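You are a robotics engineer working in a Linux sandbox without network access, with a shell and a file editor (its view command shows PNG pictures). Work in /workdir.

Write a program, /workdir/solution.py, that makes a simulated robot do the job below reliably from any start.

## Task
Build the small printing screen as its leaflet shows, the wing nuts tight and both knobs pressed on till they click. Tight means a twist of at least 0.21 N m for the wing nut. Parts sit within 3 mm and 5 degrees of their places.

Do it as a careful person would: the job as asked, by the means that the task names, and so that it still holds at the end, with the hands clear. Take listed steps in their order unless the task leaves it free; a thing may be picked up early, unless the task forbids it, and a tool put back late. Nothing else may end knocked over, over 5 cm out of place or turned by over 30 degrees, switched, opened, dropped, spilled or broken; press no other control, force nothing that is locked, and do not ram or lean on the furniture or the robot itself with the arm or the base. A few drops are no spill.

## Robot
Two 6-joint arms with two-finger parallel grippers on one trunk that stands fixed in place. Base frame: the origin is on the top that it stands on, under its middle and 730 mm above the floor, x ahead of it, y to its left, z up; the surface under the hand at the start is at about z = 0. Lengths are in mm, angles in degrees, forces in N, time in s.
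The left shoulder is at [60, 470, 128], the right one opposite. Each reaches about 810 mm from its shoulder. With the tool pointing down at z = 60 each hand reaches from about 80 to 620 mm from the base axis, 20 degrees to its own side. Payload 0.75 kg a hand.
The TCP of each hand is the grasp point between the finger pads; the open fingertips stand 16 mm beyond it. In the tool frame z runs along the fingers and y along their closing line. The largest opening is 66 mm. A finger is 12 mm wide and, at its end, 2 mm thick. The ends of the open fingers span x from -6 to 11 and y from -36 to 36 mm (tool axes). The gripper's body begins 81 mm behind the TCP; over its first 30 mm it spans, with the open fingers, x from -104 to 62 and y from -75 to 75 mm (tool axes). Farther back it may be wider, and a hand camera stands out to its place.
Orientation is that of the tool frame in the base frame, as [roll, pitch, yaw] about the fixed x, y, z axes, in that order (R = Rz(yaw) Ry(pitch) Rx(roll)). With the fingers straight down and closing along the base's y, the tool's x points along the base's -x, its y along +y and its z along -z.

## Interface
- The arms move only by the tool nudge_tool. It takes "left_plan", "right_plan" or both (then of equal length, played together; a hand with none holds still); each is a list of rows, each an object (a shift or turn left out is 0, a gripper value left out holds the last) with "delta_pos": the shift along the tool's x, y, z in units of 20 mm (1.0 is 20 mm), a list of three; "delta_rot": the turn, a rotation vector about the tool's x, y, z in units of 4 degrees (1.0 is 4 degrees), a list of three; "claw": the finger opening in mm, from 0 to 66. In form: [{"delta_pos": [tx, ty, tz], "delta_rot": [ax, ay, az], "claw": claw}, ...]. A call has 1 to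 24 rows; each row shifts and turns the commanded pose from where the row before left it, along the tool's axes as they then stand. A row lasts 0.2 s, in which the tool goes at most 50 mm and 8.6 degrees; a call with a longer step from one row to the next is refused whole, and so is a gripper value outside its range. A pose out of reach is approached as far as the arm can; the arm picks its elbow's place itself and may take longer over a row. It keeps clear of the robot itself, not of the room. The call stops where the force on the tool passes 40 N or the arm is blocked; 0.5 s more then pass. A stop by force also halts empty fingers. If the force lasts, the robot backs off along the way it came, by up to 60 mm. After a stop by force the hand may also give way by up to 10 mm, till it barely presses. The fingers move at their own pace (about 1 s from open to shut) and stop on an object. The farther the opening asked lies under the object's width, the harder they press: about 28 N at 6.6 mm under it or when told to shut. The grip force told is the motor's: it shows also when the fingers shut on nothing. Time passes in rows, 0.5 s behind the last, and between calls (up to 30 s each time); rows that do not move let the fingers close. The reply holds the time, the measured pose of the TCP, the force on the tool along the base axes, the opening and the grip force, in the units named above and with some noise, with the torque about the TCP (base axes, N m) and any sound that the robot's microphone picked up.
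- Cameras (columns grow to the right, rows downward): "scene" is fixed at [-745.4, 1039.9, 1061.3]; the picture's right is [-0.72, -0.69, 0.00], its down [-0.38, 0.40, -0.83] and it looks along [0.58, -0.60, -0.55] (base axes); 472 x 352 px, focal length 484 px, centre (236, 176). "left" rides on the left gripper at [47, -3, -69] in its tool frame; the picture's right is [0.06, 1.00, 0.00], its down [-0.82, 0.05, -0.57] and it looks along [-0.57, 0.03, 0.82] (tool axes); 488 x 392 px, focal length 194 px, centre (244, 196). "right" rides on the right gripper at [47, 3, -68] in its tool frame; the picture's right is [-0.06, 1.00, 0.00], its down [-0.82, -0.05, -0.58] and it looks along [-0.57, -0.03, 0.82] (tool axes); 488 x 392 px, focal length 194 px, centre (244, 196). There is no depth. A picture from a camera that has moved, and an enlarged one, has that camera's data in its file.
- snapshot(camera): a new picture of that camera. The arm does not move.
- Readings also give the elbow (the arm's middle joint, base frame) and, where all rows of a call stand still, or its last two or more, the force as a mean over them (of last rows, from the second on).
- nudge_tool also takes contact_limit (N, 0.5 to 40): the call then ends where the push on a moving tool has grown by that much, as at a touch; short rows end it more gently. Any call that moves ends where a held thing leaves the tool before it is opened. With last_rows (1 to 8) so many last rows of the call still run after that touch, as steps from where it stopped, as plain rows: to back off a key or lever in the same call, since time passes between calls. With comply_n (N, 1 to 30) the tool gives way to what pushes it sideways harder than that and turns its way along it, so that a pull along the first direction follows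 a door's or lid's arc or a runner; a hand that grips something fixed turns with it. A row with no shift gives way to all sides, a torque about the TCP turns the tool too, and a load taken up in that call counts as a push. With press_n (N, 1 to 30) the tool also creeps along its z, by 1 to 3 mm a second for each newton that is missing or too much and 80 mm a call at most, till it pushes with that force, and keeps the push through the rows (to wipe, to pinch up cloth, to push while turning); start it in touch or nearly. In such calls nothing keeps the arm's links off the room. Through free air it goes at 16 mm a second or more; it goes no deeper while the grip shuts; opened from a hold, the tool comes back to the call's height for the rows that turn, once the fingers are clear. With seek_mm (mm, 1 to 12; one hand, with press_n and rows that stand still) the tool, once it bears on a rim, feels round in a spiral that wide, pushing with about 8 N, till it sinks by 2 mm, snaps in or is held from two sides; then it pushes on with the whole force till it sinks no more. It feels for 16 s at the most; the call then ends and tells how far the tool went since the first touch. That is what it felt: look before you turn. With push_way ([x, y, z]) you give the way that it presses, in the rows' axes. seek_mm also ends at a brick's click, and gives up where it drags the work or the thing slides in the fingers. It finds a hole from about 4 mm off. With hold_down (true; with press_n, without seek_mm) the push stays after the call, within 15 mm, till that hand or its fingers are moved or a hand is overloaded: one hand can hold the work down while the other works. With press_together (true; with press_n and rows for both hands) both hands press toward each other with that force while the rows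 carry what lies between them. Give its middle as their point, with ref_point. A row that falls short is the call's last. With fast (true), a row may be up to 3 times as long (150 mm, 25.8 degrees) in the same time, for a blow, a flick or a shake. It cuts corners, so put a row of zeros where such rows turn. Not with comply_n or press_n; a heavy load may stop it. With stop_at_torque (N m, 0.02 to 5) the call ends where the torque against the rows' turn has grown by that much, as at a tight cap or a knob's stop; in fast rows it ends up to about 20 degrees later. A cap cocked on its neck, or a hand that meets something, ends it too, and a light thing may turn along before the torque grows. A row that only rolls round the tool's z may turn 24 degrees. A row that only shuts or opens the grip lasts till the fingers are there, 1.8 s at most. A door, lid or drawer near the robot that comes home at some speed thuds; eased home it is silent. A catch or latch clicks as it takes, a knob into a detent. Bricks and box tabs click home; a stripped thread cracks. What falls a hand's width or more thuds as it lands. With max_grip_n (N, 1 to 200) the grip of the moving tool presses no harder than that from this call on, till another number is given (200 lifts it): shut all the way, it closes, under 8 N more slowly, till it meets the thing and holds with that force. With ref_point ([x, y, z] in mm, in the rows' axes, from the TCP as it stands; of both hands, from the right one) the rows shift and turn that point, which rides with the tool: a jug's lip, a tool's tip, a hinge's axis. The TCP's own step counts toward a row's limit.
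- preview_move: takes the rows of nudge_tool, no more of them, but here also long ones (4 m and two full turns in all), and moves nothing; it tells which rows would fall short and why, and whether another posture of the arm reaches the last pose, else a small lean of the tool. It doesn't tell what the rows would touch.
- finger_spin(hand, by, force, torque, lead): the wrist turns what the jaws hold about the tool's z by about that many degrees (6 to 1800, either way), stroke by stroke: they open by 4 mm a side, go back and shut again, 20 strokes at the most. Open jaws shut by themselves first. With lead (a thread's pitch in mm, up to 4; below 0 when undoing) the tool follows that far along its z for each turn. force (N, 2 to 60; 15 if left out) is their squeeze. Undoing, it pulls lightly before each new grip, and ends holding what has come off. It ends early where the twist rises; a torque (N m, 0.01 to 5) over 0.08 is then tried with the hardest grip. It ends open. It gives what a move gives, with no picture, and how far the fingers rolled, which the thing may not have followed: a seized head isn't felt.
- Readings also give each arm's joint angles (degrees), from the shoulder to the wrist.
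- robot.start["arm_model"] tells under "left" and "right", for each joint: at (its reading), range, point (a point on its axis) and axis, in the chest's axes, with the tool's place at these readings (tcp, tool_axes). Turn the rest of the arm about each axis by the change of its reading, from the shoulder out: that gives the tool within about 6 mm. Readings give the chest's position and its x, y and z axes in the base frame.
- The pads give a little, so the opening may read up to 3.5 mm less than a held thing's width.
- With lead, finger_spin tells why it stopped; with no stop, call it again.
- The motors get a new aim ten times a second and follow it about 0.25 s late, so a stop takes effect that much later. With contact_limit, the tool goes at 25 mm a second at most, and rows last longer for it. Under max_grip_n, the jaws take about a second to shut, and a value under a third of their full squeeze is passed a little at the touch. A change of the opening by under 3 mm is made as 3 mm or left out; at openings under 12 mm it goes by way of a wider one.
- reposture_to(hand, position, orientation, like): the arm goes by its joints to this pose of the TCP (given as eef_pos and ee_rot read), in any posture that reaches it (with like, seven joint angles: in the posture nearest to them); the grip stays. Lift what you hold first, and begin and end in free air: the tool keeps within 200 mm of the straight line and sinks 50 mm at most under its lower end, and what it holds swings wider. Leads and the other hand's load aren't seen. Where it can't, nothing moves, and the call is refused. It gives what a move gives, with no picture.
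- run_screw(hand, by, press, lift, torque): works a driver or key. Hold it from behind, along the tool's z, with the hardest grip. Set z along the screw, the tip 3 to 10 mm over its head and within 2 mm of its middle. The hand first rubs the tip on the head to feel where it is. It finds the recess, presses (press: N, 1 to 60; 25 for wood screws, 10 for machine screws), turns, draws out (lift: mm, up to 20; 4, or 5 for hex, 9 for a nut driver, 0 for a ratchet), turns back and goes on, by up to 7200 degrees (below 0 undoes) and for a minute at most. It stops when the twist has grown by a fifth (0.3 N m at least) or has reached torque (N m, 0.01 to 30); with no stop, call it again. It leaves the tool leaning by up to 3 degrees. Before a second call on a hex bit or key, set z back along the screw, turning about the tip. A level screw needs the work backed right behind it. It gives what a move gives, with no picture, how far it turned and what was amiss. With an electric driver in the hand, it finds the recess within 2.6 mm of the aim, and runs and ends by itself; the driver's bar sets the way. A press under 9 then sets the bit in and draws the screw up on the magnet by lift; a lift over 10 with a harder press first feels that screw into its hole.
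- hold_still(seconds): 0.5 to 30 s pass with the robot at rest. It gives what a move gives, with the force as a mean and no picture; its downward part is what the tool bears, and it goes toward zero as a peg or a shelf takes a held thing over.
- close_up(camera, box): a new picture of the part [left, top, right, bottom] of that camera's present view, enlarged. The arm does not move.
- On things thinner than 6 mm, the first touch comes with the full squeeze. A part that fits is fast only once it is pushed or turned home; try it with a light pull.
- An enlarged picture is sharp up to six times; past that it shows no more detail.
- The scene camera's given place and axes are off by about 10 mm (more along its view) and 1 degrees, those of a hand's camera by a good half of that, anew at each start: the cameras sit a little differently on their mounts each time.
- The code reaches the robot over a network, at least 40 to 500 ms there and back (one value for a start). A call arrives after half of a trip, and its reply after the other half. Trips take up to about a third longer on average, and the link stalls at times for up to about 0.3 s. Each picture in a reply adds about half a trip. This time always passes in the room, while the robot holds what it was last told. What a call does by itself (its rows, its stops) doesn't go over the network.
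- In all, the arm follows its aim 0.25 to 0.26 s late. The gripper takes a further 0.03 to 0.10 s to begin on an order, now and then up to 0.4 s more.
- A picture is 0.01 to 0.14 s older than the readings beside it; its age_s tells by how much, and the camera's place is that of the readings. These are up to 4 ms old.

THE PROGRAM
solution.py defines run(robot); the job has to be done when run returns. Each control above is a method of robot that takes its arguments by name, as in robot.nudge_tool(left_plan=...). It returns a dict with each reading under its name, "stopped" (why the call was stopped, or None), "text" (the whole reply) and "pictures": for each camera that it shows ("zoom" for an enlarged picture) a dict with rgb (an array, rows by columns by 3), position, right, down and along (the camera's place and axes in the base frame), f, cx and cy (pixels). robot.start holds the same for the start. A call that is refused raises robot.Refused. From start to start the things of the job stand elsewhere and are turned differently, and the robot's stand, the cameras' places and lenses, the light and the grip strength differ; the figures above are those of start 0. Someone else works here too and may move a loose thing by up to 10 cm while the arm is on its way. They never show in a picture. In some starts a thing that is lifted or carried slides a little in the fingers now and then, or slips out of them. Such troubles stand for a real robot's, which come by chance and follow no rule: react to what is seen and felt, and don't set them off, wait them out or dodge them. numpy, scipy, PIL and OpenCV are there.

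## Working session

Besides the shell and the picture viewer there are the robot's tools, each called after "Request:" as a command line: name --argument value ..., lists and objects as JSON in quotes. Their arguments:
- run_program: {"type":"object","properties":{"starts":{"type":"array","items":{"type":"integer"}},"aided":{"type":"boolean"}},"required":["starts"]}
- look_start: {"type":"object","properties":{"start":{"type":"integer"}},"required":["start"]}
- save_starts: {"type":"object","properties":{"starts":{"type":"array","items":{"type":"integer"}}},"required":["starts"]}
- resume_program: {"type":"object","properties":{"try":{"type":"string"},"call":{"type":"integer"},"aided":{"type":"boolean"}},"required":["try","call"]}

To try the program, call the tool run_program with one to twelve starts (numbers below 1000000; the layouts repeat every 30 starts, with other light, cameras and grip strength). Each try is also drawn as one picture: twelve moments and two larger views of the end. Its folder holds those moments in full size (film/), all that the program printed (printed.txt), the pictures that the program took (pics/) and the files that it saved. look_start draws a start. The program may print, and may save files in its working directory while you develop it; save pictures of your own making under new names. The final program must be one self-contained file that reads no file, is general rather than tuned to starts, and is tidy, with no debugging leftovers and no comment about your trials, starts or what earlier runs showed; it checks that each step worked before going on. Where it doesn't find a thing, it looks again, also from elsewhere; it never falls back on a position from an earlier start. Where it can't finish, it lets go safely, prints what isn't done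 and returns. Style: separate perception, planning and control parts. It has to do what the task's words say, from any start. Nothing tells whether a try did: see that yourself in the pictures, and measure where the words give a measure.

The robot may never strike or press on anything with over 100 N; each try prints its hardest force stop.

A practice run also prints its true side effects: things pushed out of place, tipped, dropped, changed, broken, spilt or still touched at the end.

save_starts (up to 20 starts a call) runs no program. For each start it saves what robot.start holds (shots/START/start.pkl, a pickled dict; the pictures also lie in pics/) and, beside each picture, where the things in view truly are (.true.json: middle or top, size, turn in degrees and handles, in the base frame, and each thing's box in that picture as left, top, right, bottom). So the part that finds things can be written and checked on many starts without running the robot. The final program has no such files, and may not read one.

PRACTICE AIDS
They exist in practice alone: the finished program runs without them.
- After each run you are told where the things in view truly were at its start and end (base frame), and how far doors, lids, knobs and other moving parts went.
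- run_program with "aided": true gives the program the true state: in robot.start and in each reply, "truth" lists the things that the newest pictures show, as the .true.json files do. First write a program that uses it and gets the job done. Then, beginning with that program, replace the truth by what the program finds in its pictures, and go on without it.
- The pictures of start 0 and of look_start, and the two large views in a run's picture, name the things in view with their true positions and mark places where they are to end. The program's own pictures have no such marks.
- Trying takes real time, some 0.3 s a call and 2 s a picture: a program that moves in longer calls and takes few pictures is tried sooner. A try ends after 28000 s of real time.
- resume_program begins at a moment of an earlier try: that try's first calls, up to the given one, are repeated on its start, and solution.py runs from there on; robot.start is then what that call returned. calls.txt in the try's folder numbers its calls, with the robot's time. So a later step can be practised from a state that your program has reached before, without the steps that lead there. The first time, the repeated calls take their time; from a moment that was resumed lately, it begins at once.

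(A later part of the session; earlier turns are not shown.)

```bash
cd /workdir; cat dev/t_probe.py; python3 - <<'E'
import pickle
P=pickle.load(open('/workdir/dev/probe.pkl','rb')); print(type(P),len(P)); print(P[0] if isinstance(P,list) else list(P)[:5])
E
grep -l probe.pkl dev/*.py
```

```text
def run(robot):
    import pickle
    rng=np.random.default_rng(1); out=[]
    for side in ('right',):
        start=read_pose(robot.start,side)
        mid=from_shoulder(side,10,300,150)
        turn=Rotation.from_matrix(mid[:3,:3]).as_euler('xyz',degrees=True)
        robot.reposture_to(hand=side,position=mid[:3,3].tolist(),orientation=turn.tolist())
        robot.nudge_tool(right_plan=[{'claw':30},{}])
        room=Room(); room.wall=-2000
        while len(out)<1500:
            az=rng.uniform(-50,85); T=from_shoulder(side,az,rng.uniform(115,175),rng.choice([12,17,25,45]),rng.uniform(-165,165),0)
            T=turned_about(T[:3,3],rot_of(rng.uniform(0,65)*rot_z(az+rng.normal(0,55))[:,1]))@T
            if apply(T,Room.HAND)[:,2].min()<2: continue
            q=solve_joints(side,T)
            if not within_limits(q,1): continue
            q0=solve_joints(side,mid); rows=[]; last=mid
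            for t in np.linspace(0,1,7)[1:]:
                P=forward(side,q0+t*(q-q0)); st=inverse(last)@P; last=P
                rows.append({'delta_pos':(st[:3,3]/20).tolist(),'delta_rot':(vector_of(st[:3,:3])/4).tolist()})
            try: txt=robot.preview_move(**{side+'_plan':rows})['text']
            except robot.Refused as e: txt='REF '+str(e)
            out.append((side,T,q,txt))
    pickle.dump(out,open('probe.pkl','wb'))
<class 'tuple'> 2
[[('left', array([[ 7.55985185e-01, -6.54588726e-01, -9.25814837e-17,
         1.88339520e+02],
       [-6.54588726e-01, -7.55985185e-01,  8.01639988e-17,
         2.24269045e+01],
       [-1.22464680e-16,  0.00000000e+00, -1.00000000e+00,
         1.00000000e+02],
       [ 0.00000000e+00,  0.00000000e+00,  0.00000000e+00,
         1.00000000e+00]])), ('left', array([[ 7.32679842e-01, -6.80573471e-01, -8.97274023e-17,
         1.72641263e+02],
       [-6.80573471e-01, -7.32679842e-01,  8.33462123e-17,
         1.82205693e+01],
       [-1.22464680e-16,  0.00000000e+00, -1.00000000e+00,
         1.00000000e+02],
       [ 0.00000000e+00,  0.00000000e+00,  0.00000000e+00,
         1.00000000e+00]])), ('right', array([[   0.73245725,    0.58893945,   -0.34155043,   91.80771715],
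       [   0.53376041,   -0.80817716,   -0.24889657, -167.36978658],
       [  -0.42261826,    0.        ,   -0.90630779,   15.        ],
       [   0.        ,    0.        ,    0.        ,    1.        ]])), ('right', array([[   0.71338309,    0.61678566,   -0.332656  ,   81.22669861],
       [   0.55899765,   -0.78713115,   -0.26066489, -166.44406741],
       [  -0.42261826,    0.        ,   -0.90630779,   15.        ],
       [   0.        ,    0.        ,    0.        ,    1.        ]])), ('left', array([[ -0.47973322,   0.84841787,   0.22370328, 201.44489698],
       [  0.76892772,   0.52932705,  -0.35855688,  34.67736915],
       [ -0.42261826,   0.        ,  -0.90630779, 200.        ],
       [  0.        ,   0.        ,   0.        ,   1.        ]])), ('left', array([[ -0.45260579,   0.86637428,   0.21105355, 186.16619185],
       [  0.78520176,   0.49939524,  -0.36614559,  30.00620021],
       [ -0.42261826,   0.        ,  -0.90630779, 200.        ],
       [  0.        ,   0.        ,   0.        ,   1.        ]])), ('left', array([[-9.99960345e-01,  8.90554945e-03,  1.22459824e-16,
         2.04137695e+02],
       [ 8.90554945e-03,  9.99960345e-01, -1.09061526e-18,
        -3.26678799e+01],
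       [-1.22464680e-16,  0.00000000e+00, -1.00000000e+00,
         1.00000000e+02],
       [ 0.00000000e+00,  0.00000000e+00,  0.00000000e+00,
         1.00000000e+00]])), ('left', array([[-9.99040397e-01,  4.37982372e-02,  1.22347162e-16,
         1.86507034e+02],
       [ 4.37982372e-02,  9.99040397e-01, -5.36373710e-18,
        -3.73920013e+01],
       [-1.22464680e-16,  0.00000000e+00, -1.00000000e+00,
         1.00000000e+02],
       [ 0.00000000e+00,  0.00000000e+00,  0.00000000e+00,
         1.00000000e+00]])), ('right', array([[ 7.03285013e-02, -9.95776789e-01, -5.90126195e-02,
         1.08108030e+02],
       [-7.62809275e-01, -9.18073382e-02,  6.40072982e-01,
        -1.27693580e+02],
       [-6.42787610e-01,  0.00000000e+00, -7.66044443e-01,
         1.50000000e+01],
       [ 0.00000000e+00,  0.00000000e+00,  0.00000000e+00,
         1.00000000e+00]])), ('right', array([[ 9.69073188e-02, -9.91966158e-01, -8.13148955e-02,
         9.61324021e+01],
       [-7.59890163e-01, -1.26503520e-01,  6.37623556e-01,
        -1.26223158e+02],
       [-6.42787610e-01,  0.00000000e+00, -7.66044443e-01,
         1.50000000e+01],
       [ 0.00000000e+00,  0.00000000e+00,  0.00000000e+00,
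         1.00000000e+00]])), ('left', array([[ 7.07875164e-01, -7.06337562e-01, -8.66897054e-17,
         1.64170273e+02],
       [-7.06337562e-01, -7.07875164e-01,  8.65014035e-17,
         1.06715086e+02],
       [-1.22464680e-16,  0.00000000e+00, -1.00000000e+00,
         4.00000000e+01],
       [ 0.00000000e+00,  0.00000000e+00,  0.00000000e+00,
         1.00000000e+00]])), ('left', array([[ 6.82793120e-01, -7.30611768e-01, -8.36180409e-17,
         1.51428355e+02],
       [-7.30611768e-01, -6.82793120e-01,  8.94741363e-17,
         1.03300899e+02],
       [-1.22464680e-16,  0.00000000e+00, -1.00000000e+00,
         4.00000000e+01],
       [ 0.00000000e+00,  0.00000000e+00,  0.00000000e+00,
         1.00000000e+00]])), ('right', array([[   0.61926378,   -0.7301546 ,   -0.28876744,   83.18102853],
       [  -0.6617448 ,   -0.68328198,    0.30857667, -138.49584746],
       [  -0.42261826,    0.        ,   -0.90630779,   15.        ],
       [   0.        ,    0.        ,    0.        ,    1.        ]])), ('right', array([[   0.6419811 ,   -0.70586361,   -0.2993607 ,   71.5975792 ],
       [  -0.63972969,   -0.70834777,    0.29831085, -137.88878461],
       [  -0.42261826,    0.        ,   -0.90630779,   15.        ],
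       [   0.        ,    0.        ,    0.        ,    1.        ]])), ('left', array([[-8.52920753e-02, -9.96355992e-01,  1.04452667e-17,
         1.86793219e+02],
       [-9.96355992e-01,  8.52920753e-02,  1.22018418e-16,
         2.78194959e+01],
       [-1.22464680e-16,  0.00000000e+00, -1.00000000e+00,
         2.00000000e+02],
       [ 0.00000000e+00,  0.00000000e+00,  0.00000000e+00,
         1.00000000e+00]])), ('left', array([[-1.20012440e-01, -9.92772388e-01,  1.46972851e-17,
         1.71284103e+02],
       [-9.92772388e-01,  1.20012440e-01,  1.21579553e-16,
         2.36638408e+01],
       [-1.22464680e-16,  0.00000000e+00, -1.00000000e+00,
         2.00000000e+02],
       [ 0.00000000e+00,  0.00000000e+00,  0.00000000e+00,
         1.00000000e+00]])), ('right', array([[  0.58434236,  -0.76439312,  -0.27248332, 137.24346315],
       [ -0.69277544,  -0.64475046,   0.32304649,  79.61579896],
       [ -0.42261826,   0.        ,  -0.90630779,  40.        ],
       [  0.        ,   0.        ,   0.        ,   1.        ]])), ('right', array([[  0.60816391,  -0.74142601,  -0.28359149, 118.01509376],
       [ -0.67196016,  -0.67103463,   0.31334017,  81.97674585],
       [ -0.42261826,   0.        ,  -0.90630779,  40.        ],
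       [  0.        ,   0.        ,   0.        ,   1.        ]])), ('left', array([[ 9.82388104e-01, -1.86851849e-01, -1.20307845e-16,
         1.92029232e+02],
       [-1.86851849e-01, -9.82388104e-01,  2.28827518e-17,
         9.55934855e+00],
       [-1.22464680e-16,  0.00000000e+00, -1.00000000e+00,
         1.00000000e+02],
       [ 0.00000000e+00,  0.00000000e+00,  0.00000000e+00,
         1.00000000e+00]])), ('left', array([[ 9.75268624e-01, -2.21022874e-01, -1.19435960e-16,
         1.75879657e+02],
       [-2.21022874e-01, -9.75268624e-01,  2.70674955e-17,
         5.23208280e+00],
       [-1.22464680e-16,  0.00000000e+00, -1.00000000e+00,
         1.00000000e+02],
       [ 0.00000000e+00,  0.00000000e+00,  0.00000000e+00,
         1.00000000e+00]])), ('right', array([[-8.44528806e-01, -3.62883705e-01, -3.93810250e-01,
         1.27858990e+02],
       [-3.28884327e-01,  9.31834436e-01, -1.53361281e-01,
         1.28418056e+01],
       [ 4.22618262e-01,  0.00000000e+00, -9.06307787e-01,
         2.00000000e+02],
       [ 0.00000000e+00,  0.00000000e+00,  0.00000000e+00,
         1.00000000e+00]])), ('right', array([[-8.32536444e-01, -3.95183199e-01, -3.88218120e-01,
         1.10966717e+02],
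       [-3.58157610e-01,  9.18602329e-01, -1.67011636e-01,
         1.49159160e+01],
       [ 4.22618262e-01,  0.00000000e+00, -9.06307787e-01,
         2.00000000e+02],
       [ 0.00000000e+00,  0.00000000e+00,  0.00000000e+00,
         1.00000000e+00]])), ('left', array([[-2.25325587e-01, -9.55761833e-01,  1.89070617e-01,
         2.33398824e+02],
       [-7.32156041e-01,  2.94141663e-01,  6.14351864e-01,
         8.05398645e+01],
       [-6.42787610e-01,  0.00000000e+00, -7.66044443e-01,
         1.00000000e+02],
       [ 0.00000000e+00,  0.00000000e+00,  0.00000000e+00,
         1.00000000e+00]])), ('left', array([[-2.50740202e-01, -9.44914213e-01,  2.10396011e-01,
         2.19701231e+02],
       [-7.23846282e-01,  3.27318087e-01,  6.07379148e-01,
         7.47255815e+01],
       [-6.42787610e-01,  0.00000000e+00, -7.66044443e-01,
         1.00000000e+02],
       [ 0.00000000e+00,  0.00000000e+00,  0.00000000e+00,
         1.00000000e+00]])), ('right', array([[ -0.80753904,  -0.45396259,  -0.37656164, 101.08248232],
       [ -0.41142983,   0.89102075,  -0.19185288, -79.12629052],
       [  0.42261826,   0.        ,  -0.90630779, 100.        ],
       [  0.        ,   0.        ,   0.        ,   1.        ]])), ('right', array([[ -0.79268842,  -0.48478222,  -0.36963668,  87.41616025],
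       [ -0.4393619 ,   0.87463489,  -0.20487782, -77.93064227],
       [  0.42261826,   0.        ,  -0.90630779, 100.        ],
       [  0.        ,   0.        ,   0.        ,   1.        ]])), ('left', array([[ 3.20314074e-01,  9.47311403e-01, -3.92271606e-17,
         1.85282142e+02],
       [ 9.47311403e-01, -3.20314074e-01, -1.16012188e-16,
         3.30892489e+01],
       [-1.22464680e-16,  0.00000000e+00, -1.00000000e+00,
         1.00000000e+02],
       [ 0.00000000e+00,  0.00000000e+00,  0.00000000e+00,
         1.00000000e+00]])), ('left', array([[ 3.53179639e-01,  9.35555526e-01, -4.32520314e-17,
         1.69957858e+02],
       [ 9.35555526e-01, -3.53179639e-01, -1.14572508e-16,
         2.89831195e+01],
       [-1.22464680e-16,  0.00000000e+00, -1.00000000e+00,
         1.00000000e+02],
       [ 0.00000000e+00,  0.00000000e+00,  0.00000000e+00,
         1.00000000e+00]])), ('right', array([[ 3.97466402e-01, -9.17616728e-01, -4.86755957e-17,
         2.06493353e+02],
       [-9.17616728e-01, -3.97466402e-01,  1.12375639e-16,
         4.08830335e+01],
       [-1.22464680e-16,  0.00000000e+00, -1.00000000e+00,
         4.00000000e+01],
       [ 0.00000000e+00,  0.00000000e+00,  0.00000000e+00,
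         1.00000000e+00]])), ('right', array([[ 4.29248638e-01, -9.03186363e-01, -5.25677971e-17,
         1.88574552e+02],
       [-9.03186363e-01, -4.29248638e-01,  1.10608429e-16,
         4.56843616e+01],
       [-1.22464680e-16,  0.00000000e+00, -1.00000000e+00,
         4.00000000e+01],
       [ 0.00000000e+00,  0.00000000e+00,  0.00000000e+00,
         1.00000000e+00]])), ('left', array([[ -0.76966813,  -0.52801536,   0.35890214, 220.92199467],
       [ -0.47854443,   0.84923482,   0.22314893, 191.27492918],
       [ -0.42261826,   0.        ,  -0.90630779,  40.        ],
       [  0.        ,   0.        ,   0.        ,   1.        ]])), ('left', array([[-7.85900230e-01, -4.98055838e-01,  3.66471296e-01,
         2.11096601e+02],
       [-4.51391884e-01,  8.67144961e-01,  2.10487492e-01,
         1.85828624e+02],
       [-4.22618262e-01,  0.00000000e+00, -9.06307787e-01,
         4.00000000e+01],
       [ 0.00000000e+00,  0.00000000e+00,  0.00000000e+00,
         1.00000000e+00]])), ('right', array([[-1.68956735e-01,  9.75374007e-01,  1.41771534e-01,
         2.18793835e+02],
       [ 7.47179838e-01,  2.20557353e-01, -6.26958327e-01,
        -1.44424390e+02],
       [-6.42787610e-01,  0.00000000e+00, -7.66044443e-01,
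         2.00000000e+02],
       [ 0.00000000e+00,  0.00000000e+00,  0.00000000e+00,
         1.00000000e+00]])), ('right', array([[-1.94930011e-01,  9.67082495e-01,  1.63565701e-01,
         2.07334677e+02],
       [ 7.40828171e-01,  2.54463058e-01, -6.21628645e-01,
        -1.39080897e+02],
       [-6.42787610e-01,  0.00000000e+00, -7.66044443e-01,
         2.00000000e+02],
       [ 0.00000000e+00,  0.00000000e+00,  0.00000000e+00,
         1.00000000e+00]])), ('left', array([[-1.89537979e-03,  9.99998204e-01,  2.32117080e-19,
         1.66779275e+02],
       [ 9.99998204e-01,  1.89537979e-03, -1.22464460e-16,
         9.76164127e+01],
       [-1.22464680e-16,  0.00000000e+00, -1.00000000e+00,
         1.00000000e+02],
       [ 0.00000000e+00,  0.00000000e+00,  0.00000000e+00,
         1.00000000e+00]])), ('left', array([[ 3.30052088e-02,  9.99455180e-01, -4.04197234e-18,
         1.53718229e+02],
       [ 9.99455180e-01, -3.30052088e-02, -1.22397959e-16,
         9.41167158e+01],
       [-1.22464680e-16,  0.00000000e+00, -1.00000000e+00,
         1.00000000e+02],
       [ 0.00000000e+00,  0.00000000e+00,  0.00000000e+00,
         1.00000000e+00]])), ('right', array([[-3.52606384e-01,  9.35771734e-01,  4.31818280e-17,
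         1.99760353e+02],
       [ 9.35771734e-01,  3.52606384e-01, -1.14598986e-16,
         1.74022736e+01],
       [-1.22464680e-16,  0.00000000e+00, -1.00000000e+00,
         1.00000000e+02],
       [ 0.00000000e+00,  0.00000000e+00,  0.00000000e+00,
         1.00000000e+00]])), ('right', array([[-3.85049549e-01,  9.22895902e-01,  4.71549697e-17,
         1.82665121e+02],
       [ 9.22895902e-01,  3.85049549e-01, -1.13022151e-16,
         2.19829273e+01],
       [-1.22464680e-16,  0.00000000e+00, -1.00000000e+00,
         1.00000000e+02],
       [ 0.00000000e+00,  0.00000000e+00,  0.00000000e+00,
         1.00000000e+00]])), ('left', array([[ 9.06609787e-01, -4.21970015e-01, -1.11027677e-16,
         1.71683703e+02],
       [-4.21970015e-01, -9.06609787e-01,  5.16764229e-17,
         8.05126424e+01],
       [-1.22464680e-16,  0.00000000e+00, -1.00000000e+00,
         2.00000000e+02],
       [ 0.00000000e+00,  0.00000000e+00,  0.00000000e+00,
         1.00000000e+00]])), ('left', array([[ 8.91330964e-01, -4.53353188e-01, -1.09156561e-16,
         1.58022755e+02],
       [-4.53353188e-01, -8.91330964e-01,  5.55197530e-17,
         7.68522026e+01],
       [-1.22464680e-16,  0.00000000e+00, -1.00000000e+00,
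         2.00000000e+02],
       [ 0.00000000e+00,  0.00000000e+00,  0.00000000e+00,
         1.00000000e+00]])), ('right', array([[ 6.29840568e-01, -7.76724442e-01, -7.71332236e-17,
         1.84281141e+02],
       [-7.76724442e-01, -6.29840568e-01,  9.51213101e-17,
        -3.65801549e+01],
       [-1.22464680e-16,  0.00000000e+00, -1.00000000e+00,
         2.00000000e+02],
       [ 0.00000000e+00,  0.00000000e+00,  0.00000000e+00,
         1.00000000e+00]])), ('right', array([[ 6.56564179e-01, -7.54270163e-01, -8.04059220e-17,
< truncated lines 270-4008 >
...0e+00,  0.00000000e+00,  0.00000000e+00,
         1.00000000e+00]]), (496.6814486934989, np.int64(100), -80.85080947044614, np.int64(0))), ('left', array([[-7.36313527e-01, -6.76640517e-01,  9.01724004e-17,
         1.65962959e+02],
       [-6.76640517e-01,  7.36313527e-01,  8.28645643e-17,
        -2.85165273e+01],
       [-1.22464680e-16,  0.00000000e+00, -1.00000000e+00,
         2.00000000e+02],
       [ 0.00000000e+00,  0.00000000e+00,  0.00000000e+00,
         1.00000000e+00]]), (509.6536830894938, np.int64(200), 120.58167571187488, np.int64(0))), ('right', array([[-7.68333027e-01,  5.30377324e-01,  3.58279574e-01,
         2.30982687e+02],
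       [ 4.80685099e-01,  8.47761696e-01, -2.24147143e-01,
        -4.68030004e+01],
       [-4.22618262e-01,  0.00000000e+00, -9.06307787e-01,
         4.00000000e+01],
       [ 0.00000000e+00,  0.00000000e+00,  0.00000000e+00,
         1.00000000e+00]]), (456.43266710038654, np.int64(40), -100.03095266268126, np.int64(25))), ('left', array([[-1.76118353e-01,  9.84368999e-01,  2.15682777e-17,
         1.39467525e+02],
       [ 9.84368999e-01,  1.76118353e-01, -1.20550434e-16,
         9.61346879e+01],
       [-1.22464680e-16,  0.00000000e+00, -1.00000000e+00,
         1.00000000e+02],
       [ 0.00000000e+00,  0.00000000e+00,  0.00000000e+00,
         1.00000000e+00]]), (382.21768559588133, np.int64(100), -1.8562541177489038, np.int64(0))), ('right', array([[ -0.72779745,   0.595931  ,   0.33937753, 218.39918629],
       [  0.54009691,   0.80303564,  -0.25185133, -77.94825643],
       [ -0.42261826,   0.        ,  -0.90630779, 200.        ],
       [  0.        ,   0.        ,   0.        ,   1.        ]]), (422.8414263641579, np.int64(200), -104.57902978814637, np.int64(25))), ('right', array([[-6.91660227e-01, -7.22223048e-01,  8.47039483e-17,
         1.22881123e+02],
       [-7.22223048e-01,  6.91660227e-01,  8.84468144e-17,
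        -1.74167576e+02],
       [-1.22464680e-16,  0.00000000e+00, -1.00000000e+00,
         1.50000000e+01],
       [ 0.00000000e+00,  0.00000000e+00,  0.00000000e+00,
         1.00000000e+00]]), (302.4414961015074, np.int64(15), -31.761674316299434, np.int64(0))), ('right', array([[-8.17690836e-01, -5.75657620e-01,  1.00138247e-16,
         1.48073573e+02],
       [-5.75657620e-01,  8.17690836e-01,  7.04977262e-17,
        -5.56464176e+01],
       [-1.22464680e-16,  0.00000000e+00, -1.00000000e+00,
         1.00000000e+02],
       [ 0.00000000e+00,  0.00000000e+00,  0.00000000e+00,
         1.00000000e+00]]), (423.61048793280946, np.int64(100), -42.854301225389264, np.int64(0))), ('left', array([[ 8.06997395e-01,  5.90554998e-01, -9.88286776e-17,
         1.42963910e+02],
       [ 5.90554998e-01, -8.06997395e-01, -7.23221287e-17,
         7.96854924e+01],
       [-1.22464680e-16,  0.00000000e+00, -1.00000000e+00,
         1.50000000e+01],
       [ 0.00000000e+00,  0.00000000e+00,  0.00000000e+00,
         1.00000000e+00]]), (399.0343658410368, np.int64(15), -65.80359759235847, np.int64(0))), ('left', array([[  0.71241938,   0.61814027,  -0.33220661,  75.70021031],
       [  0.56022534,  -0.78606781,  -0.26123737,  20.40480105],
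       [ -0.42261826,   0.        ,  -0.90630779, 200.        ],
       [  0.        ,   0.        ,   0.        ,   1.        ]]), (449.8692471361926, np.int64(200), -53.8195460292788, np.int64(25))), ('right', array([[  -0.3352911 ,   -0.92905055,    0.15634881,  148.02960751],
       [  -0.84200575,    0.3699528 ,    0.39263373, -116.9325286 ],
       [  -0.42261826,    0.        ,   -0.90630779,   15.        ],
       [   0.        ,    0.        ,    0.        ,    1.        ]]), (363.8761481043626, np.int64(15), -7.712706144137485, np.int64(25))), ('left', array([[-9.99324295e-01,  3.67553282e-02,  1.22381930e-16,
         1.30439366e+02],
       [ 3.67553282e-02,  9.99324295e-01, -4.50122950e-18,
         1.38608838e+02],
       [-1.22464680e-16,  0.00000000e+00, -1.00000000e+00,
         1.00000000e+02],
       [ 0.00000000e+00,  0.00000000e+00,  0.00000000e+00,
         1.00000000e+00]]), (338.7946379728182, np.int64(100), 75.8936003646146, np.int64(0))), ('right', array([[-9.03245600e-02, -9.93024245e-01,  7.57913050e-02,
         1.50940802e+02],
       [-7.60700705e-01,  1.17910339e-01,  6.38303681e-01,
         4.57509178e+01],
       [-6.42787610e-01,  0.00000000e+00, -7.66044443e-01,
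         2.00000000e+02],
       [ 0.00000000e+00,  0.00000000e+00,  0.00000000e+00,
         1.00000000e+00]]), (523.7072070685205, np.int64(200), 3.228482395105175, np.int64(40))), ('left', array([[ 5.01110648e-02,  9.98743651e-01, -6.13683551e-18,
         1.30668807e+02],
       [ 9.98743651e-01, -5.01110648e-02, -1.22310822e-16,
         1.37529404e+02],
       [-1.22464680e-16,  0.00000000e+00, -1.00000000e+00,
         2.00000000e+02],
       [ 0.00000000e+00,  0.00000000e+00,  0.00000000e+00,
         1.00000000e+00]]), (339.89818725480825, np.int64(200), -14.87235551330076, np.int64(0))), ('left', array([[-2.33709044e-01, -9.72306579e-01,  2.86211032e-17,
         1.63237312e+02],
       [-9.72306579e-01,  2.33709044e-01,  1.19073214e-16,
        -1.56933680e+01],
       [-1.22464680e-16,  0.00000000e+00, -1.00000000e+00,
         4.00000000e+01],
       [ 0.00000000e+00,  0.00000000e+00,  0.00000000e+00,
         1.00000000e+00]]), (496.54404680486664, np.int64(40), 154.4844624621329, np.int64(0))), ('left', array([[-2.02496379e-01,  9.79283012e-01,  2.47986542e-17,
         1.61198423e+02],
       [ 9.79283012e-01,  2.02496379e-01, -1.19927581e-16,
        -6.10114610e+00],
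       [-1.22464680e-16,  0.00000000e+00, -1.00000000e+00,
         2.00000000e+02],
       [ 0.00000000e+00,  0.00000000e+00,  0.00000000e+00,
         1.00000000e+00]]), (486.73752892422374, np.int64(200), -0.31702144325288373, np.int64(0))), ('right', array([[  -0.60271502,    0.61722259,    0.50573795,  246.36980095],
       [   0.47281993,    0.78678858,   -0.39674303, -171.74597237],
       [  -0.64278761,    0.        ,   -0.76604444,  100.        ],
       [   0.        ,    0.        ,    0.        ,    1.        ]]), (351.6947080950505, np.int64(100), -96.11359571802001, np.int64(40))), ('left', array([[ -0.80965596,  -0.44934857,  -0.37754878,  75.56561328],
       [ -0.40724811,   0.89335651,  -0.18990291,  24.25915573],
       [  0.42261826,   0.        ,  -0.90630779, 100.        ],
       [  0.        ,   0.        ,   0.        ,   1.        ]]), (446.0125430595373, np.int64(100), 114.70189673584372, np.int64(-25))), ('right', array([[-3.72109937e-02, -9.99156773e-01,  1.73517713e-02,
         1.33163760e+02],
       [-9.05543564e-01,  4.10577888e-02,  4.22261899e-01,
        -5.50676992e+01],
       [-4.22618262e-01,  0.00000000e+00, -9.06307787e-01,
         2.00000000e+02],
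       [ 0.00000000e+00,  0.00000000e+00,  0.00000000e+00,
         1.00000000e+00]]), (421.3333003182586, np.int64(200), 7.646900552609509, np.int64(25))), ('left', array([[  0.68621376,   0.65323745,   0.31998673, 195.17950721],
       [  0.59203418,  -0.75715311,   0.27607007, 166.38185572],
       [  0.42261826,   0.        ,  -0.90630779, 200.        ],
       [  0.        ,   0.        ,   0.        ,   1.        ]]), (332.3514355409308, np.int64(200), -73.21386151617091, np.int64(-25))), ('right', array([[ 9.50488249e-01, -3.10760502e-01, -1.16401239e-16,
         1.43193702e+02],
       [-3.10760502e-01, -9.50488249e-01,  3.80571854e-17,
        -7.86044061e+01],
       [-1.22464680e-16,  0.00000000e+00, -1.00000000e+00,
         1.00000000e+02],
       [ 0.00000000e+00,  0.00000000e+00,  0.00000000e+00,
         1.00000000e+00]]), (400.1396042988308, np.int64(100), 83.89493217932403, np.int64(0))), ('left', array([[-2.98827268e-01,  9.54307217e-01,  3.65957858e-17,
         1.68565123e+02],
       [ 9.54307217e-01,  2.98827268e-01, -1.16868928e-16,
        -4.07587487e+01],
       [-1.22464680e-16,  0.00000000e+00, -1.00000000e+00,
         2.00000000e+02],
       [ 0.00000000e+00,  0.00000000e+00,  0.00000000e+00,
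         1.00000000e+00]]), (522.1694029478423, np.int64(200), 5.387179764491094, np.int64(0))), ('right', array([[ -0.38592235,  -0.90480874,   0.17995855, 157.42276065],
       [ -0.82003521,   0.4258182 ,   0.3823887 , -79.25864909],
       [ -0.42261826,   0.        ,  -0.90630779,  15.        ],
       [  0.        ,   0.        ,   0.        ,   1.        ]]), (402.7033617993726, np.int64(15), -11.202463943847306, np.int64(25))), ('left', array([[ -0.3242098 ,  -0.93382662,  -0.15118151, 111.22002916],
       [ -0.84633434,   0.35772594,  -0.39465218, -17.3260248 ],
       [  0.42261826,   0.        ,  -0.90630779,  15.        ],
       [  0.        ,   0.        ,   0.        ,   1.        ]]), (490.0103527785249, np.int64(15), 153.03939648625527, np.int64(-25))), ('right', array([[ -0.59582995,  -0.62851093,   0.49996069, 226.39783157],
       [ -0.4814673 ,   0.77780076,   0.40399904, -96.2643512 ],
       [ -0.64278761,   0.        ,  -0.76604444,  40.        ],
       [  0.        ,   0.        ,   0.        ,   1.        ]]), (409.10459974646625, np.int64(40), -27.059653346196853, np.int64(40))), ('left', array([[ 8.75630136e-01,  2.57977379e-01, -4.08313038e-01,
         4.78726396e+01],
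       [ 2.33806908e-01, -9.66150957e-01, -1.09025952e-01,
         1.22717835e+02],
       [-4.22618262e-01,  0.00000000e+00, -9.06307787e-01,
         4.00000000e+01],
       [ 0.00000000e+00,  0.00000000e+00,  0.00000000e+00,
         1.00000000e+00]]), (347.4938493616103, np.int64(40), -73.04991924698918, np.int64(25))), ('right', array([[-9.01170711e-01,  1.06320949e-01, -4.20222804e-01,
         6.00000000e+01],
       [ 9.63595036e-02,  9.94331864e-01,  4.49331745e-02,
        -2.29037700e+01],
       [ 4.22618262e-01,  0.00000000e+00, -9.06307787e-01,
         2.00000000e+02],
       [ 0.00000000e+00,  0.00000000e+00,  0.00000000e+00,
         1.00000000e+00]]), (447.0962300171145, np.int64(200), -96.10327739103684, np.int64(-25))), ('left', array([[ -0.55507186,  -0.68917509,   0.46576059, 223.71633276],
       [ -0.52793875,   0.72459485,   0.44299321, 207.99909972],
       [ -0.64278761,   0.        ,  -0.76604444, 100.        ],
       [  0.        ,   0.        ,   0.        ,   1.        ]]), (308.94580327628637, np.int64(100), 101.56484578493001, np.int64(40))), ('right', array([[-7.13238254e-01,  3.64849735e-01,  5.98477956e-01,
         2.45743397e+02],
       [ 2.79491112e-01,  9.31066416e-01, -2.34520889e-01,
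        -1.94624089e+02],
       [-6.42787610e-01,  0.00000000e+00, -7.66044443e-01,
         4.00000000e+01],
       [ 0.00000000e+00,  0.00000000e+00,  0.00000000e+00,
         1.00000000e+00]]), (332.163366289464, np.int64(40), -77.39833543948514, np.int64(40))), ('left', array([[-8.69630672e-01, -2.81602060e-01,  4.05515442e-01,
         2.08171732e+02],
       [-2.55218140e-01,  9.59531281e-01,  1.19010173e-01,
         1.37200841e+02],
       [-4.22618262e-01,  0.00000000e+00, -9.06307787e-01,
         4.00000000e+01],
       [ 0.00000000e+00,  0.00000000e+00,  0.00000000e+00,
         1.00000000e+00]]), (364.29403250096476, np.int64(40), 82.35584395427907, np.int64(25))), ('right', array([[ 9.22049553e-01, -3.87071855e-01, -1.12918503e-16,
         1.68103457e+02],
       [-3.87071855e-01, -9.22049553e-01,  4.74026308e-17,
         3.85867783e+01],
       [-1.22464680e-16,  0.00000000e+00, -1.00000000e+00,
         2.00000000e+02],
       [ 0.00000000e+00,  0.00000000e+00,  0.00000000e+00,
         1.00000000e+00]]), (519.9489094223306, np.int64(200), 79.2275760720274, np.int64(0))), ('left', array([[-9.98608372e-01,  5.27382077e-02,  1.22294255e-16,
         1.47770795e+02],
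       [ 5.27382077e-02,  9.98608372e-01, -6.45856773e-18,
         5.70708750e+01],
       [-1.22464680e-16,  0.00000000e+00, -1.00000000e+00,
         1.50000000e+01],
       [ 0.00000000e+00,  0.00000000e+00,  0.00000000e+00,
         1.00000000e+00]]), (422.1542073110336, np.int64(15), 74.97692081565037, np.int64(0))), ('right', array([[-8.43763518e-01,  5.36715125e-01,  1.03331229e-16,
         1.68059440e+02],
       [ 5.36715125e-01,  8.43763518e-01, -6.57286459e-17,
         3.83796962e+01],
       [-1.22464680e-16,  0.00000000e+00, -1.00000000e+00,
         2.00000000e+02],
       [ 0.00000000e+00,  0.00000000e+00,  0.00000000e+00,
         1.00000000e+00]]), (519.7372010491324, np.int64(200), -110.46030186865217, np.int64(0))), ('left', array([[  0.71635907,   0.35427746,  -0.60109663,  40.53173362],
       [  0.27139228,  -0.93514035,  -0.22772516, -87.49820691],
       [ -0.64278761,   0.        ,  -0.76604444, 100.        ],
       [  0.        ,   0.        ,   0.        ,   1.        ]]), (557.8380267668109, np.int64(100), -67.25083205886804, np.int64(40))), ('right', array([[ 8.65897178e-01,  5.00222029e-01, -1.06041821e-16,
         1.66398334e+02],
       [ 5.00222029e-01, -8.65897178e-01, -6.12595306e-17,
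         3.05648046e+01],
       [-1.22464680e-16,  0.00000000e+00, -1.00000000e+00,
         1.50000000e+01],
       [ 0.00000000e+00,  0.00000000e+00,  0.00000000e+00,
         1.00000000e+00]]), (511.74772007991294, np.int64(15), 132.0146903851695, np.int64(0))), ('left', array([[ 8.02610147e-01,  5.96503941e-01, -9.82913948e-17,
         1.64248914e+02],
       [ 5.96503941e-01, -8.02610147e-01, -7.30506642e-17,
        -2.04525788e+01],
       [-1.22464680e-16,  0.00000000e+00, -1.00000000e+00,
         1.00000000e+02],
       [ 0.00000000e+00,  0.00000000e+00,  0.00000000e+00,
         1.00000000e+00]]), (501.409581168901, np.int64(100), -65.38008096073625, np.int64(0))), ('right', array([[ 8.95671567e-01, -4.44716140e-01, -1.09688132e-16,
         1.54567440e+02],
       [-4.44716140e-01, -8.95671567e-01,  5.44620197e-17,
        -2.50951762e+01],
       [-1.22464680e-16,  0.00000000e+00, -1.00000000e+00,
         1.50000000e+01],
       [ 0.00000000e+00,  0.00000000e+00,  0.00000000e+00,
         1.00000000e+00]]), (454.8442622586598, np.int64(15), 75.59482110318544, np.int64(0))), ('left', array([[-7.34145286e-01,  6.78992414e-01,  8.99068675e-17,
         1.54394890e+02],
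       [ 6.78992414e-01,  7.34145286e-01, -8.31525887e-17,
         2.59069567e+01],
       [-1.22464680e-16,  0.00000000e+00, -1.00000000e+00,
         1.50000000e+01],
       [ 0.00000000e+00,  0.00000000e+00,  0.00000000e+00,
         1.00000000e+00]]), (454.01434602943834, np.int64(15), 35.23504316287219, np.int64(0))), ('right', array([[-8.62394427e-01,  5.06236953e-01,  1.05612857e-16,
         1.23133500e+02],
       [ 5.06236953e-01,  8.62394427e-01, -6.19961464e-17,
        -1.72980236e+02],
       [-1.22464680e-16,  0.00000000e+00, -1.00000000e+00,
         1.50000000e+01],
       [ 0.00000000e+00,  0.00000000e+00,  0.00000000e+00,
         1.00000000e+00]]), (303.65536213871707, np.int64(15), -108.41349852587146, np.int64(0)))]]
dev/t17.py
dev/t20.py
dev/t_probe.py
```

```bash
cd /workdir; wc -l src/*.py; cat src/f_paths.py
```

```text
   176 src/a_geometry.py
   198 src/b_models.py
   192 src/b_parts.py
   157 src/c_edges.py
   118 src/d_calibration.py
    65 src/e_detect.py
   153 src/e_map.py
   234 src/e_stock.py
   154 src/f_paths.py
   185 src/g_grips.py
   358 src/g_plan.py
   243 src/h_arm.py
   578 src/i_skills.py
   291 src/j_job.py
  3102 total
# ======================================================================================
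# Planning: reach and ways
# ======================================================================================

TIP = np.array([(0.0, 0.0, FINGERTIP)])
SURVEY_VIEWS = ((8, 290, 0, -14), (8, 390, 0, 0), (8, 480, 0, 12), (33, 480, 0, 12), (60, 480, 0, 12), (66, 390, 0, 0),
                (37, 390, 0, 0), (37, 290, 0, -14), (66, 290, 0, -14), (55, 330, 140, 0), (25, 330, 150, 0))
OUTER_VIEWS = ((-14, 300, 0, -14), (-14, 470, 0, 12), (-32, 400, 0, 0), (-42, 290, 0, -14))


def eased(count):
    """Shares of a way, one for each row, with shorter steps at both ends."""
    steps = np.r_[0.5, np.ones(count - 1), 0.35, 0.15] if count > 1 else np.array([0.6, 0.3, 0.1])
    return np.cumsum(steps) / steps.sum()


def swing_path(side, q0, q1, load, step):
    """Joint angles on a way by the joints, raised where the load would dip under its height at both ends."""
    def lowest(q):
        return min(apply(forward(side, q), load), key=lambda point: point[2])
    probe = [forward(side, q) for q in np.linspace(q0, q1, 9)]
    moves = np.abs([pose_error(b, a) for a, b in zip(probe, probe[1:])])
    count = 8 * max(np.linalg.norm(moves[:, :3], axis=1).max() / step, np.linalg.norm(moves[:, 3:], axis=1).max() / 7.3)
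    path, heights = [], (lowest(q0)[2], lowest(q1)[2])
    for t in eased(int(count) + 1):
        q = q0 + t * (q1 - q0)
        for _ in range(2):
            point = lowest(q)
            q[1] -= np.degrees(max(np.interp(t, (0, 1), heights) - point[2], 0) / max(radius_of(side, point), 150))
        path.append(q)
    return path


def from_feet(X):
    """How far the points stay from the cores of the arms' feet."""
    beyond = np.c_[X[:, 0] - 92, np.abs(np.abs(X[:, 1]) - 470) - 24, X[:, 2] - 56]
    return float(np.linalg.norm(np.maximum(beyond, 0), axis=1).min())


class Room:
    """What hands and arms must keep off: the table, the robot's trunk and feet, the leaflet and the side wall."""

    HAND = np.array([(x, y, z) for x in (-104, 62) for y in (-75, 75) for z in (-81, -112)]
                    + [(95, y, z) for y in (-25, 25) for z in (-80, -125)], float)

    def __init__(self):
        self.wall = -575.0
        self.leaflet = (-220.0, 280.0, 550.0)
        self.clutter = np.zeros(GRID.shape[:2], bool)
        self.joint_offsets = {side: np.zeros(6) for side in SHOULDER}

    def take_limits(self, fixed, seen):
        """Reads the places of the wall, the leaflet and other people's things from the map; what is unseen is walled off."""
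        x, y = GRID[:, 0, 0], GRID[0, :, 1]
        self.clutter = grown(fixed & (y > 300), 10)
        walled = (fixed[(x > 250) & (x < 550)].mean(0) > 0.5) & (y < -500)
        self.wall = y[walled].max() + 4 if walled.any() else y[seen[(x > 250) & (x < 550)].mean(0) > 0.5].min()
        labels = cv2.connectedComponents(opened(fixed, 20).astype(np.uint8))[1]
        ahead = labels[x > 560][:, np.abs(y) < 300]
        if ahead.any():
            X = GRID[labels == np.bincount(ahead[ahead > 0]).argmax()]
            foot = X[X[:, 0] < X[:, 0].min() + 70]
            self.leaflet = (foot[:, 1].min(), foot[:, 1].max(), X[:, 0].min())

    def on_table(self, p):
        """Whether a point lies on the part of the table that the arms work on."""
        return p[0] > 40 and self.wall + 8 < p[1] < 560 and 112 < min(radius_of(side, p) for side in SHOULDER) < 720

    def over_clutter(self, X):
        return bool(self.clutter[cells_of(X[X[:, 2] < 165])].any())

    def clearance(self, side, q, load=TIP):
        """How far the arm and its load (points in the tool's frame) stay from all that."""
        T, points, _ = chain(side, q)
        hand, load = apply(T, self.HAND), apply(T, load)
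        shoulder_back = SHOULDER[side] + rot_z(q[0]) @ rot_y(q[1]) @ (-25, 0, 320)

        def from_trunk(X):
            return np.hypot(X[:, 0] + 94, np.maximum(np.abs(X[:, 1]) - 183, 0)).min() - 94
        X = np.vstack([hand, load, points[3] + (40, 0, 0)])
        right, left, front = self.leaflet
        leaflet = np.max([X[:, 1] - left - 10, right - 10 - X[:, 1], front + 0.5 * X[:, 2] - X[:, 0], X[:, 2] - 290], axis=0)
        return min(hand[:, 2].min() - 4, leaflet.min(),
                   from_trunk(np.linspace(points[2], points[3], 12)) - 126,
                   from_trunk(apply(T, [(-60, 0, -173), (18, 0, -119)])) - 90,
                   hand[:, 1].min() - self.wall - 8, points[3, 1] - self.wall - 60,
                   shoulder_back[1] - self.wall - 15, load[:, 1].min() - self.wall, from_trunk(load),
                   from_feet(load) - 76, from_feet(hand) - 38, from_feet(apply(T, [(0, 0, -150)])) - 130,
                   from_feet(apply(T, [(0, 0, -50)])) - 108, 5 * (64 + q[0] * JOINT_SIGN[side][0]))

    def posture(self, side, tool, margin=7.0):
        """The joint angles for a pose that the arm can take freely, else None."""
        q = solve_joints(side, tool)
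        free = q is not None and within_limits(q - self.joint_offsets[side], margin) and self.clearance(side, q) > margin
        return q if free else None

    def reachable(self, side, tool, margin=7.0):
        return self.posture(side, tool, margin) is not None

    def route(self, side, q0, q1, load, step):
        """Joint angles on the clearest of a few ways, straight by the joints or by a folded posture; else None."""
        folded = solve_joints(side, from_shoulder(side, 35, 340, 200))
        first, second = (np.r_[folded[:5], q[5]] for q in (q0, q1))
        offsets, ways = self.joint_offsets[side], []
        needed = min(0, *(self.clearance(side, q + offsets, load) for q in (q0, q1))) - 5
        for stops in ([q0, q1], [q0, first, second, q1]):
            path = [q for a, b in zip(stops, stops[1:]) for q in swing_path(side, a, b, load, step)]
            if min(self.clearance(side, q + offsets, load) for q in path) > needed:
                ways.append((sum(self.over_clutter(apply(forward(side, q + offsets), load)) for q in path), path))
                if ways[-1][0] == 0:
                    break
        return min(ways, key=lambda way: way[0])[1] if ways else None


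def from_shoulder(side, azimuth, radius, z, turn=0.0, lean=0.0):
    """A tool pose by its bearing (toward the other arm) and distance from the shoulder."""
    azimuth *= -1 if side == "left" else 1
    p = SHOULDER[side] * (1, 1, 0) + rot_z(azimuth) @ (radius, 0, z)
    return tool_pose(p, azimuth + turn, lean)


def survey_poses(side, views, vary):
    """Tool poses high over the table, each given by bearing, distance, turn and lean; `vary` moves them a little."""
    return [from_shoulder(side, azimuth + 4 * vary, radius, 220, (turn - 25 * vary) * JOINT_SIGN[side][0], lean)
            for azimuth, radius, turn, lean in views]


def bearing(side, p):
    return heading(np.asarray(p)[:2] - SHOULDER[side][:2])


def radius_of(side, p):
    return norm(np.asarray(p)[:2] - SHOULDER[side][:2])


def panel_views(room, side, centre, count=9):
    """Tool poses that show the panel from postures as unlike as may be."""
    options = []
    for turn, lean, bank, distance in itertools.product(range(-150, 151, 50), (-35, -15, 0, 20), (-22, 0, 22), (150, 230)):
        outward = bearing(side, centre)
        R = rot_z(outward) @ rot_y(lean) @ rot_x(bank) @ tool_pose((0, 0, 0), turn)[:3, :3]
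        T = pose(R, centre - R @ (47 - 0.13 * (distance + 69), 0, distance))
        if T[2, 3] > 115 and room.reachable(side, T, 12) and apply(T, Room.HAND)[:, 2].min() > 150:
            options.append((solve_joints(side, T), T, distance))
    if not options:
        return []
    scale = np.array([10, 20, 25, 30, 25, 90])
    chosen = [min(options, key=lambda o: abs(o[0][5]) + abs(o[0][3]) + abs(o[0][4] - 65) - o[2])]
    while len(chosen) < min(count, len(options)):
        chosen.append(max(options, key=lambda o: min(norm((o[0] - c[0]) / scale) for c in chosen)))
    tour = [chosen.pop(0)]
    while chosen:
        tour.append(chosen.pop(int(np.argmin([np.abs(c[0] - tour[-1][0]).sum() for c in chosen]))))
    return [T for _, T, _ in tour]
```

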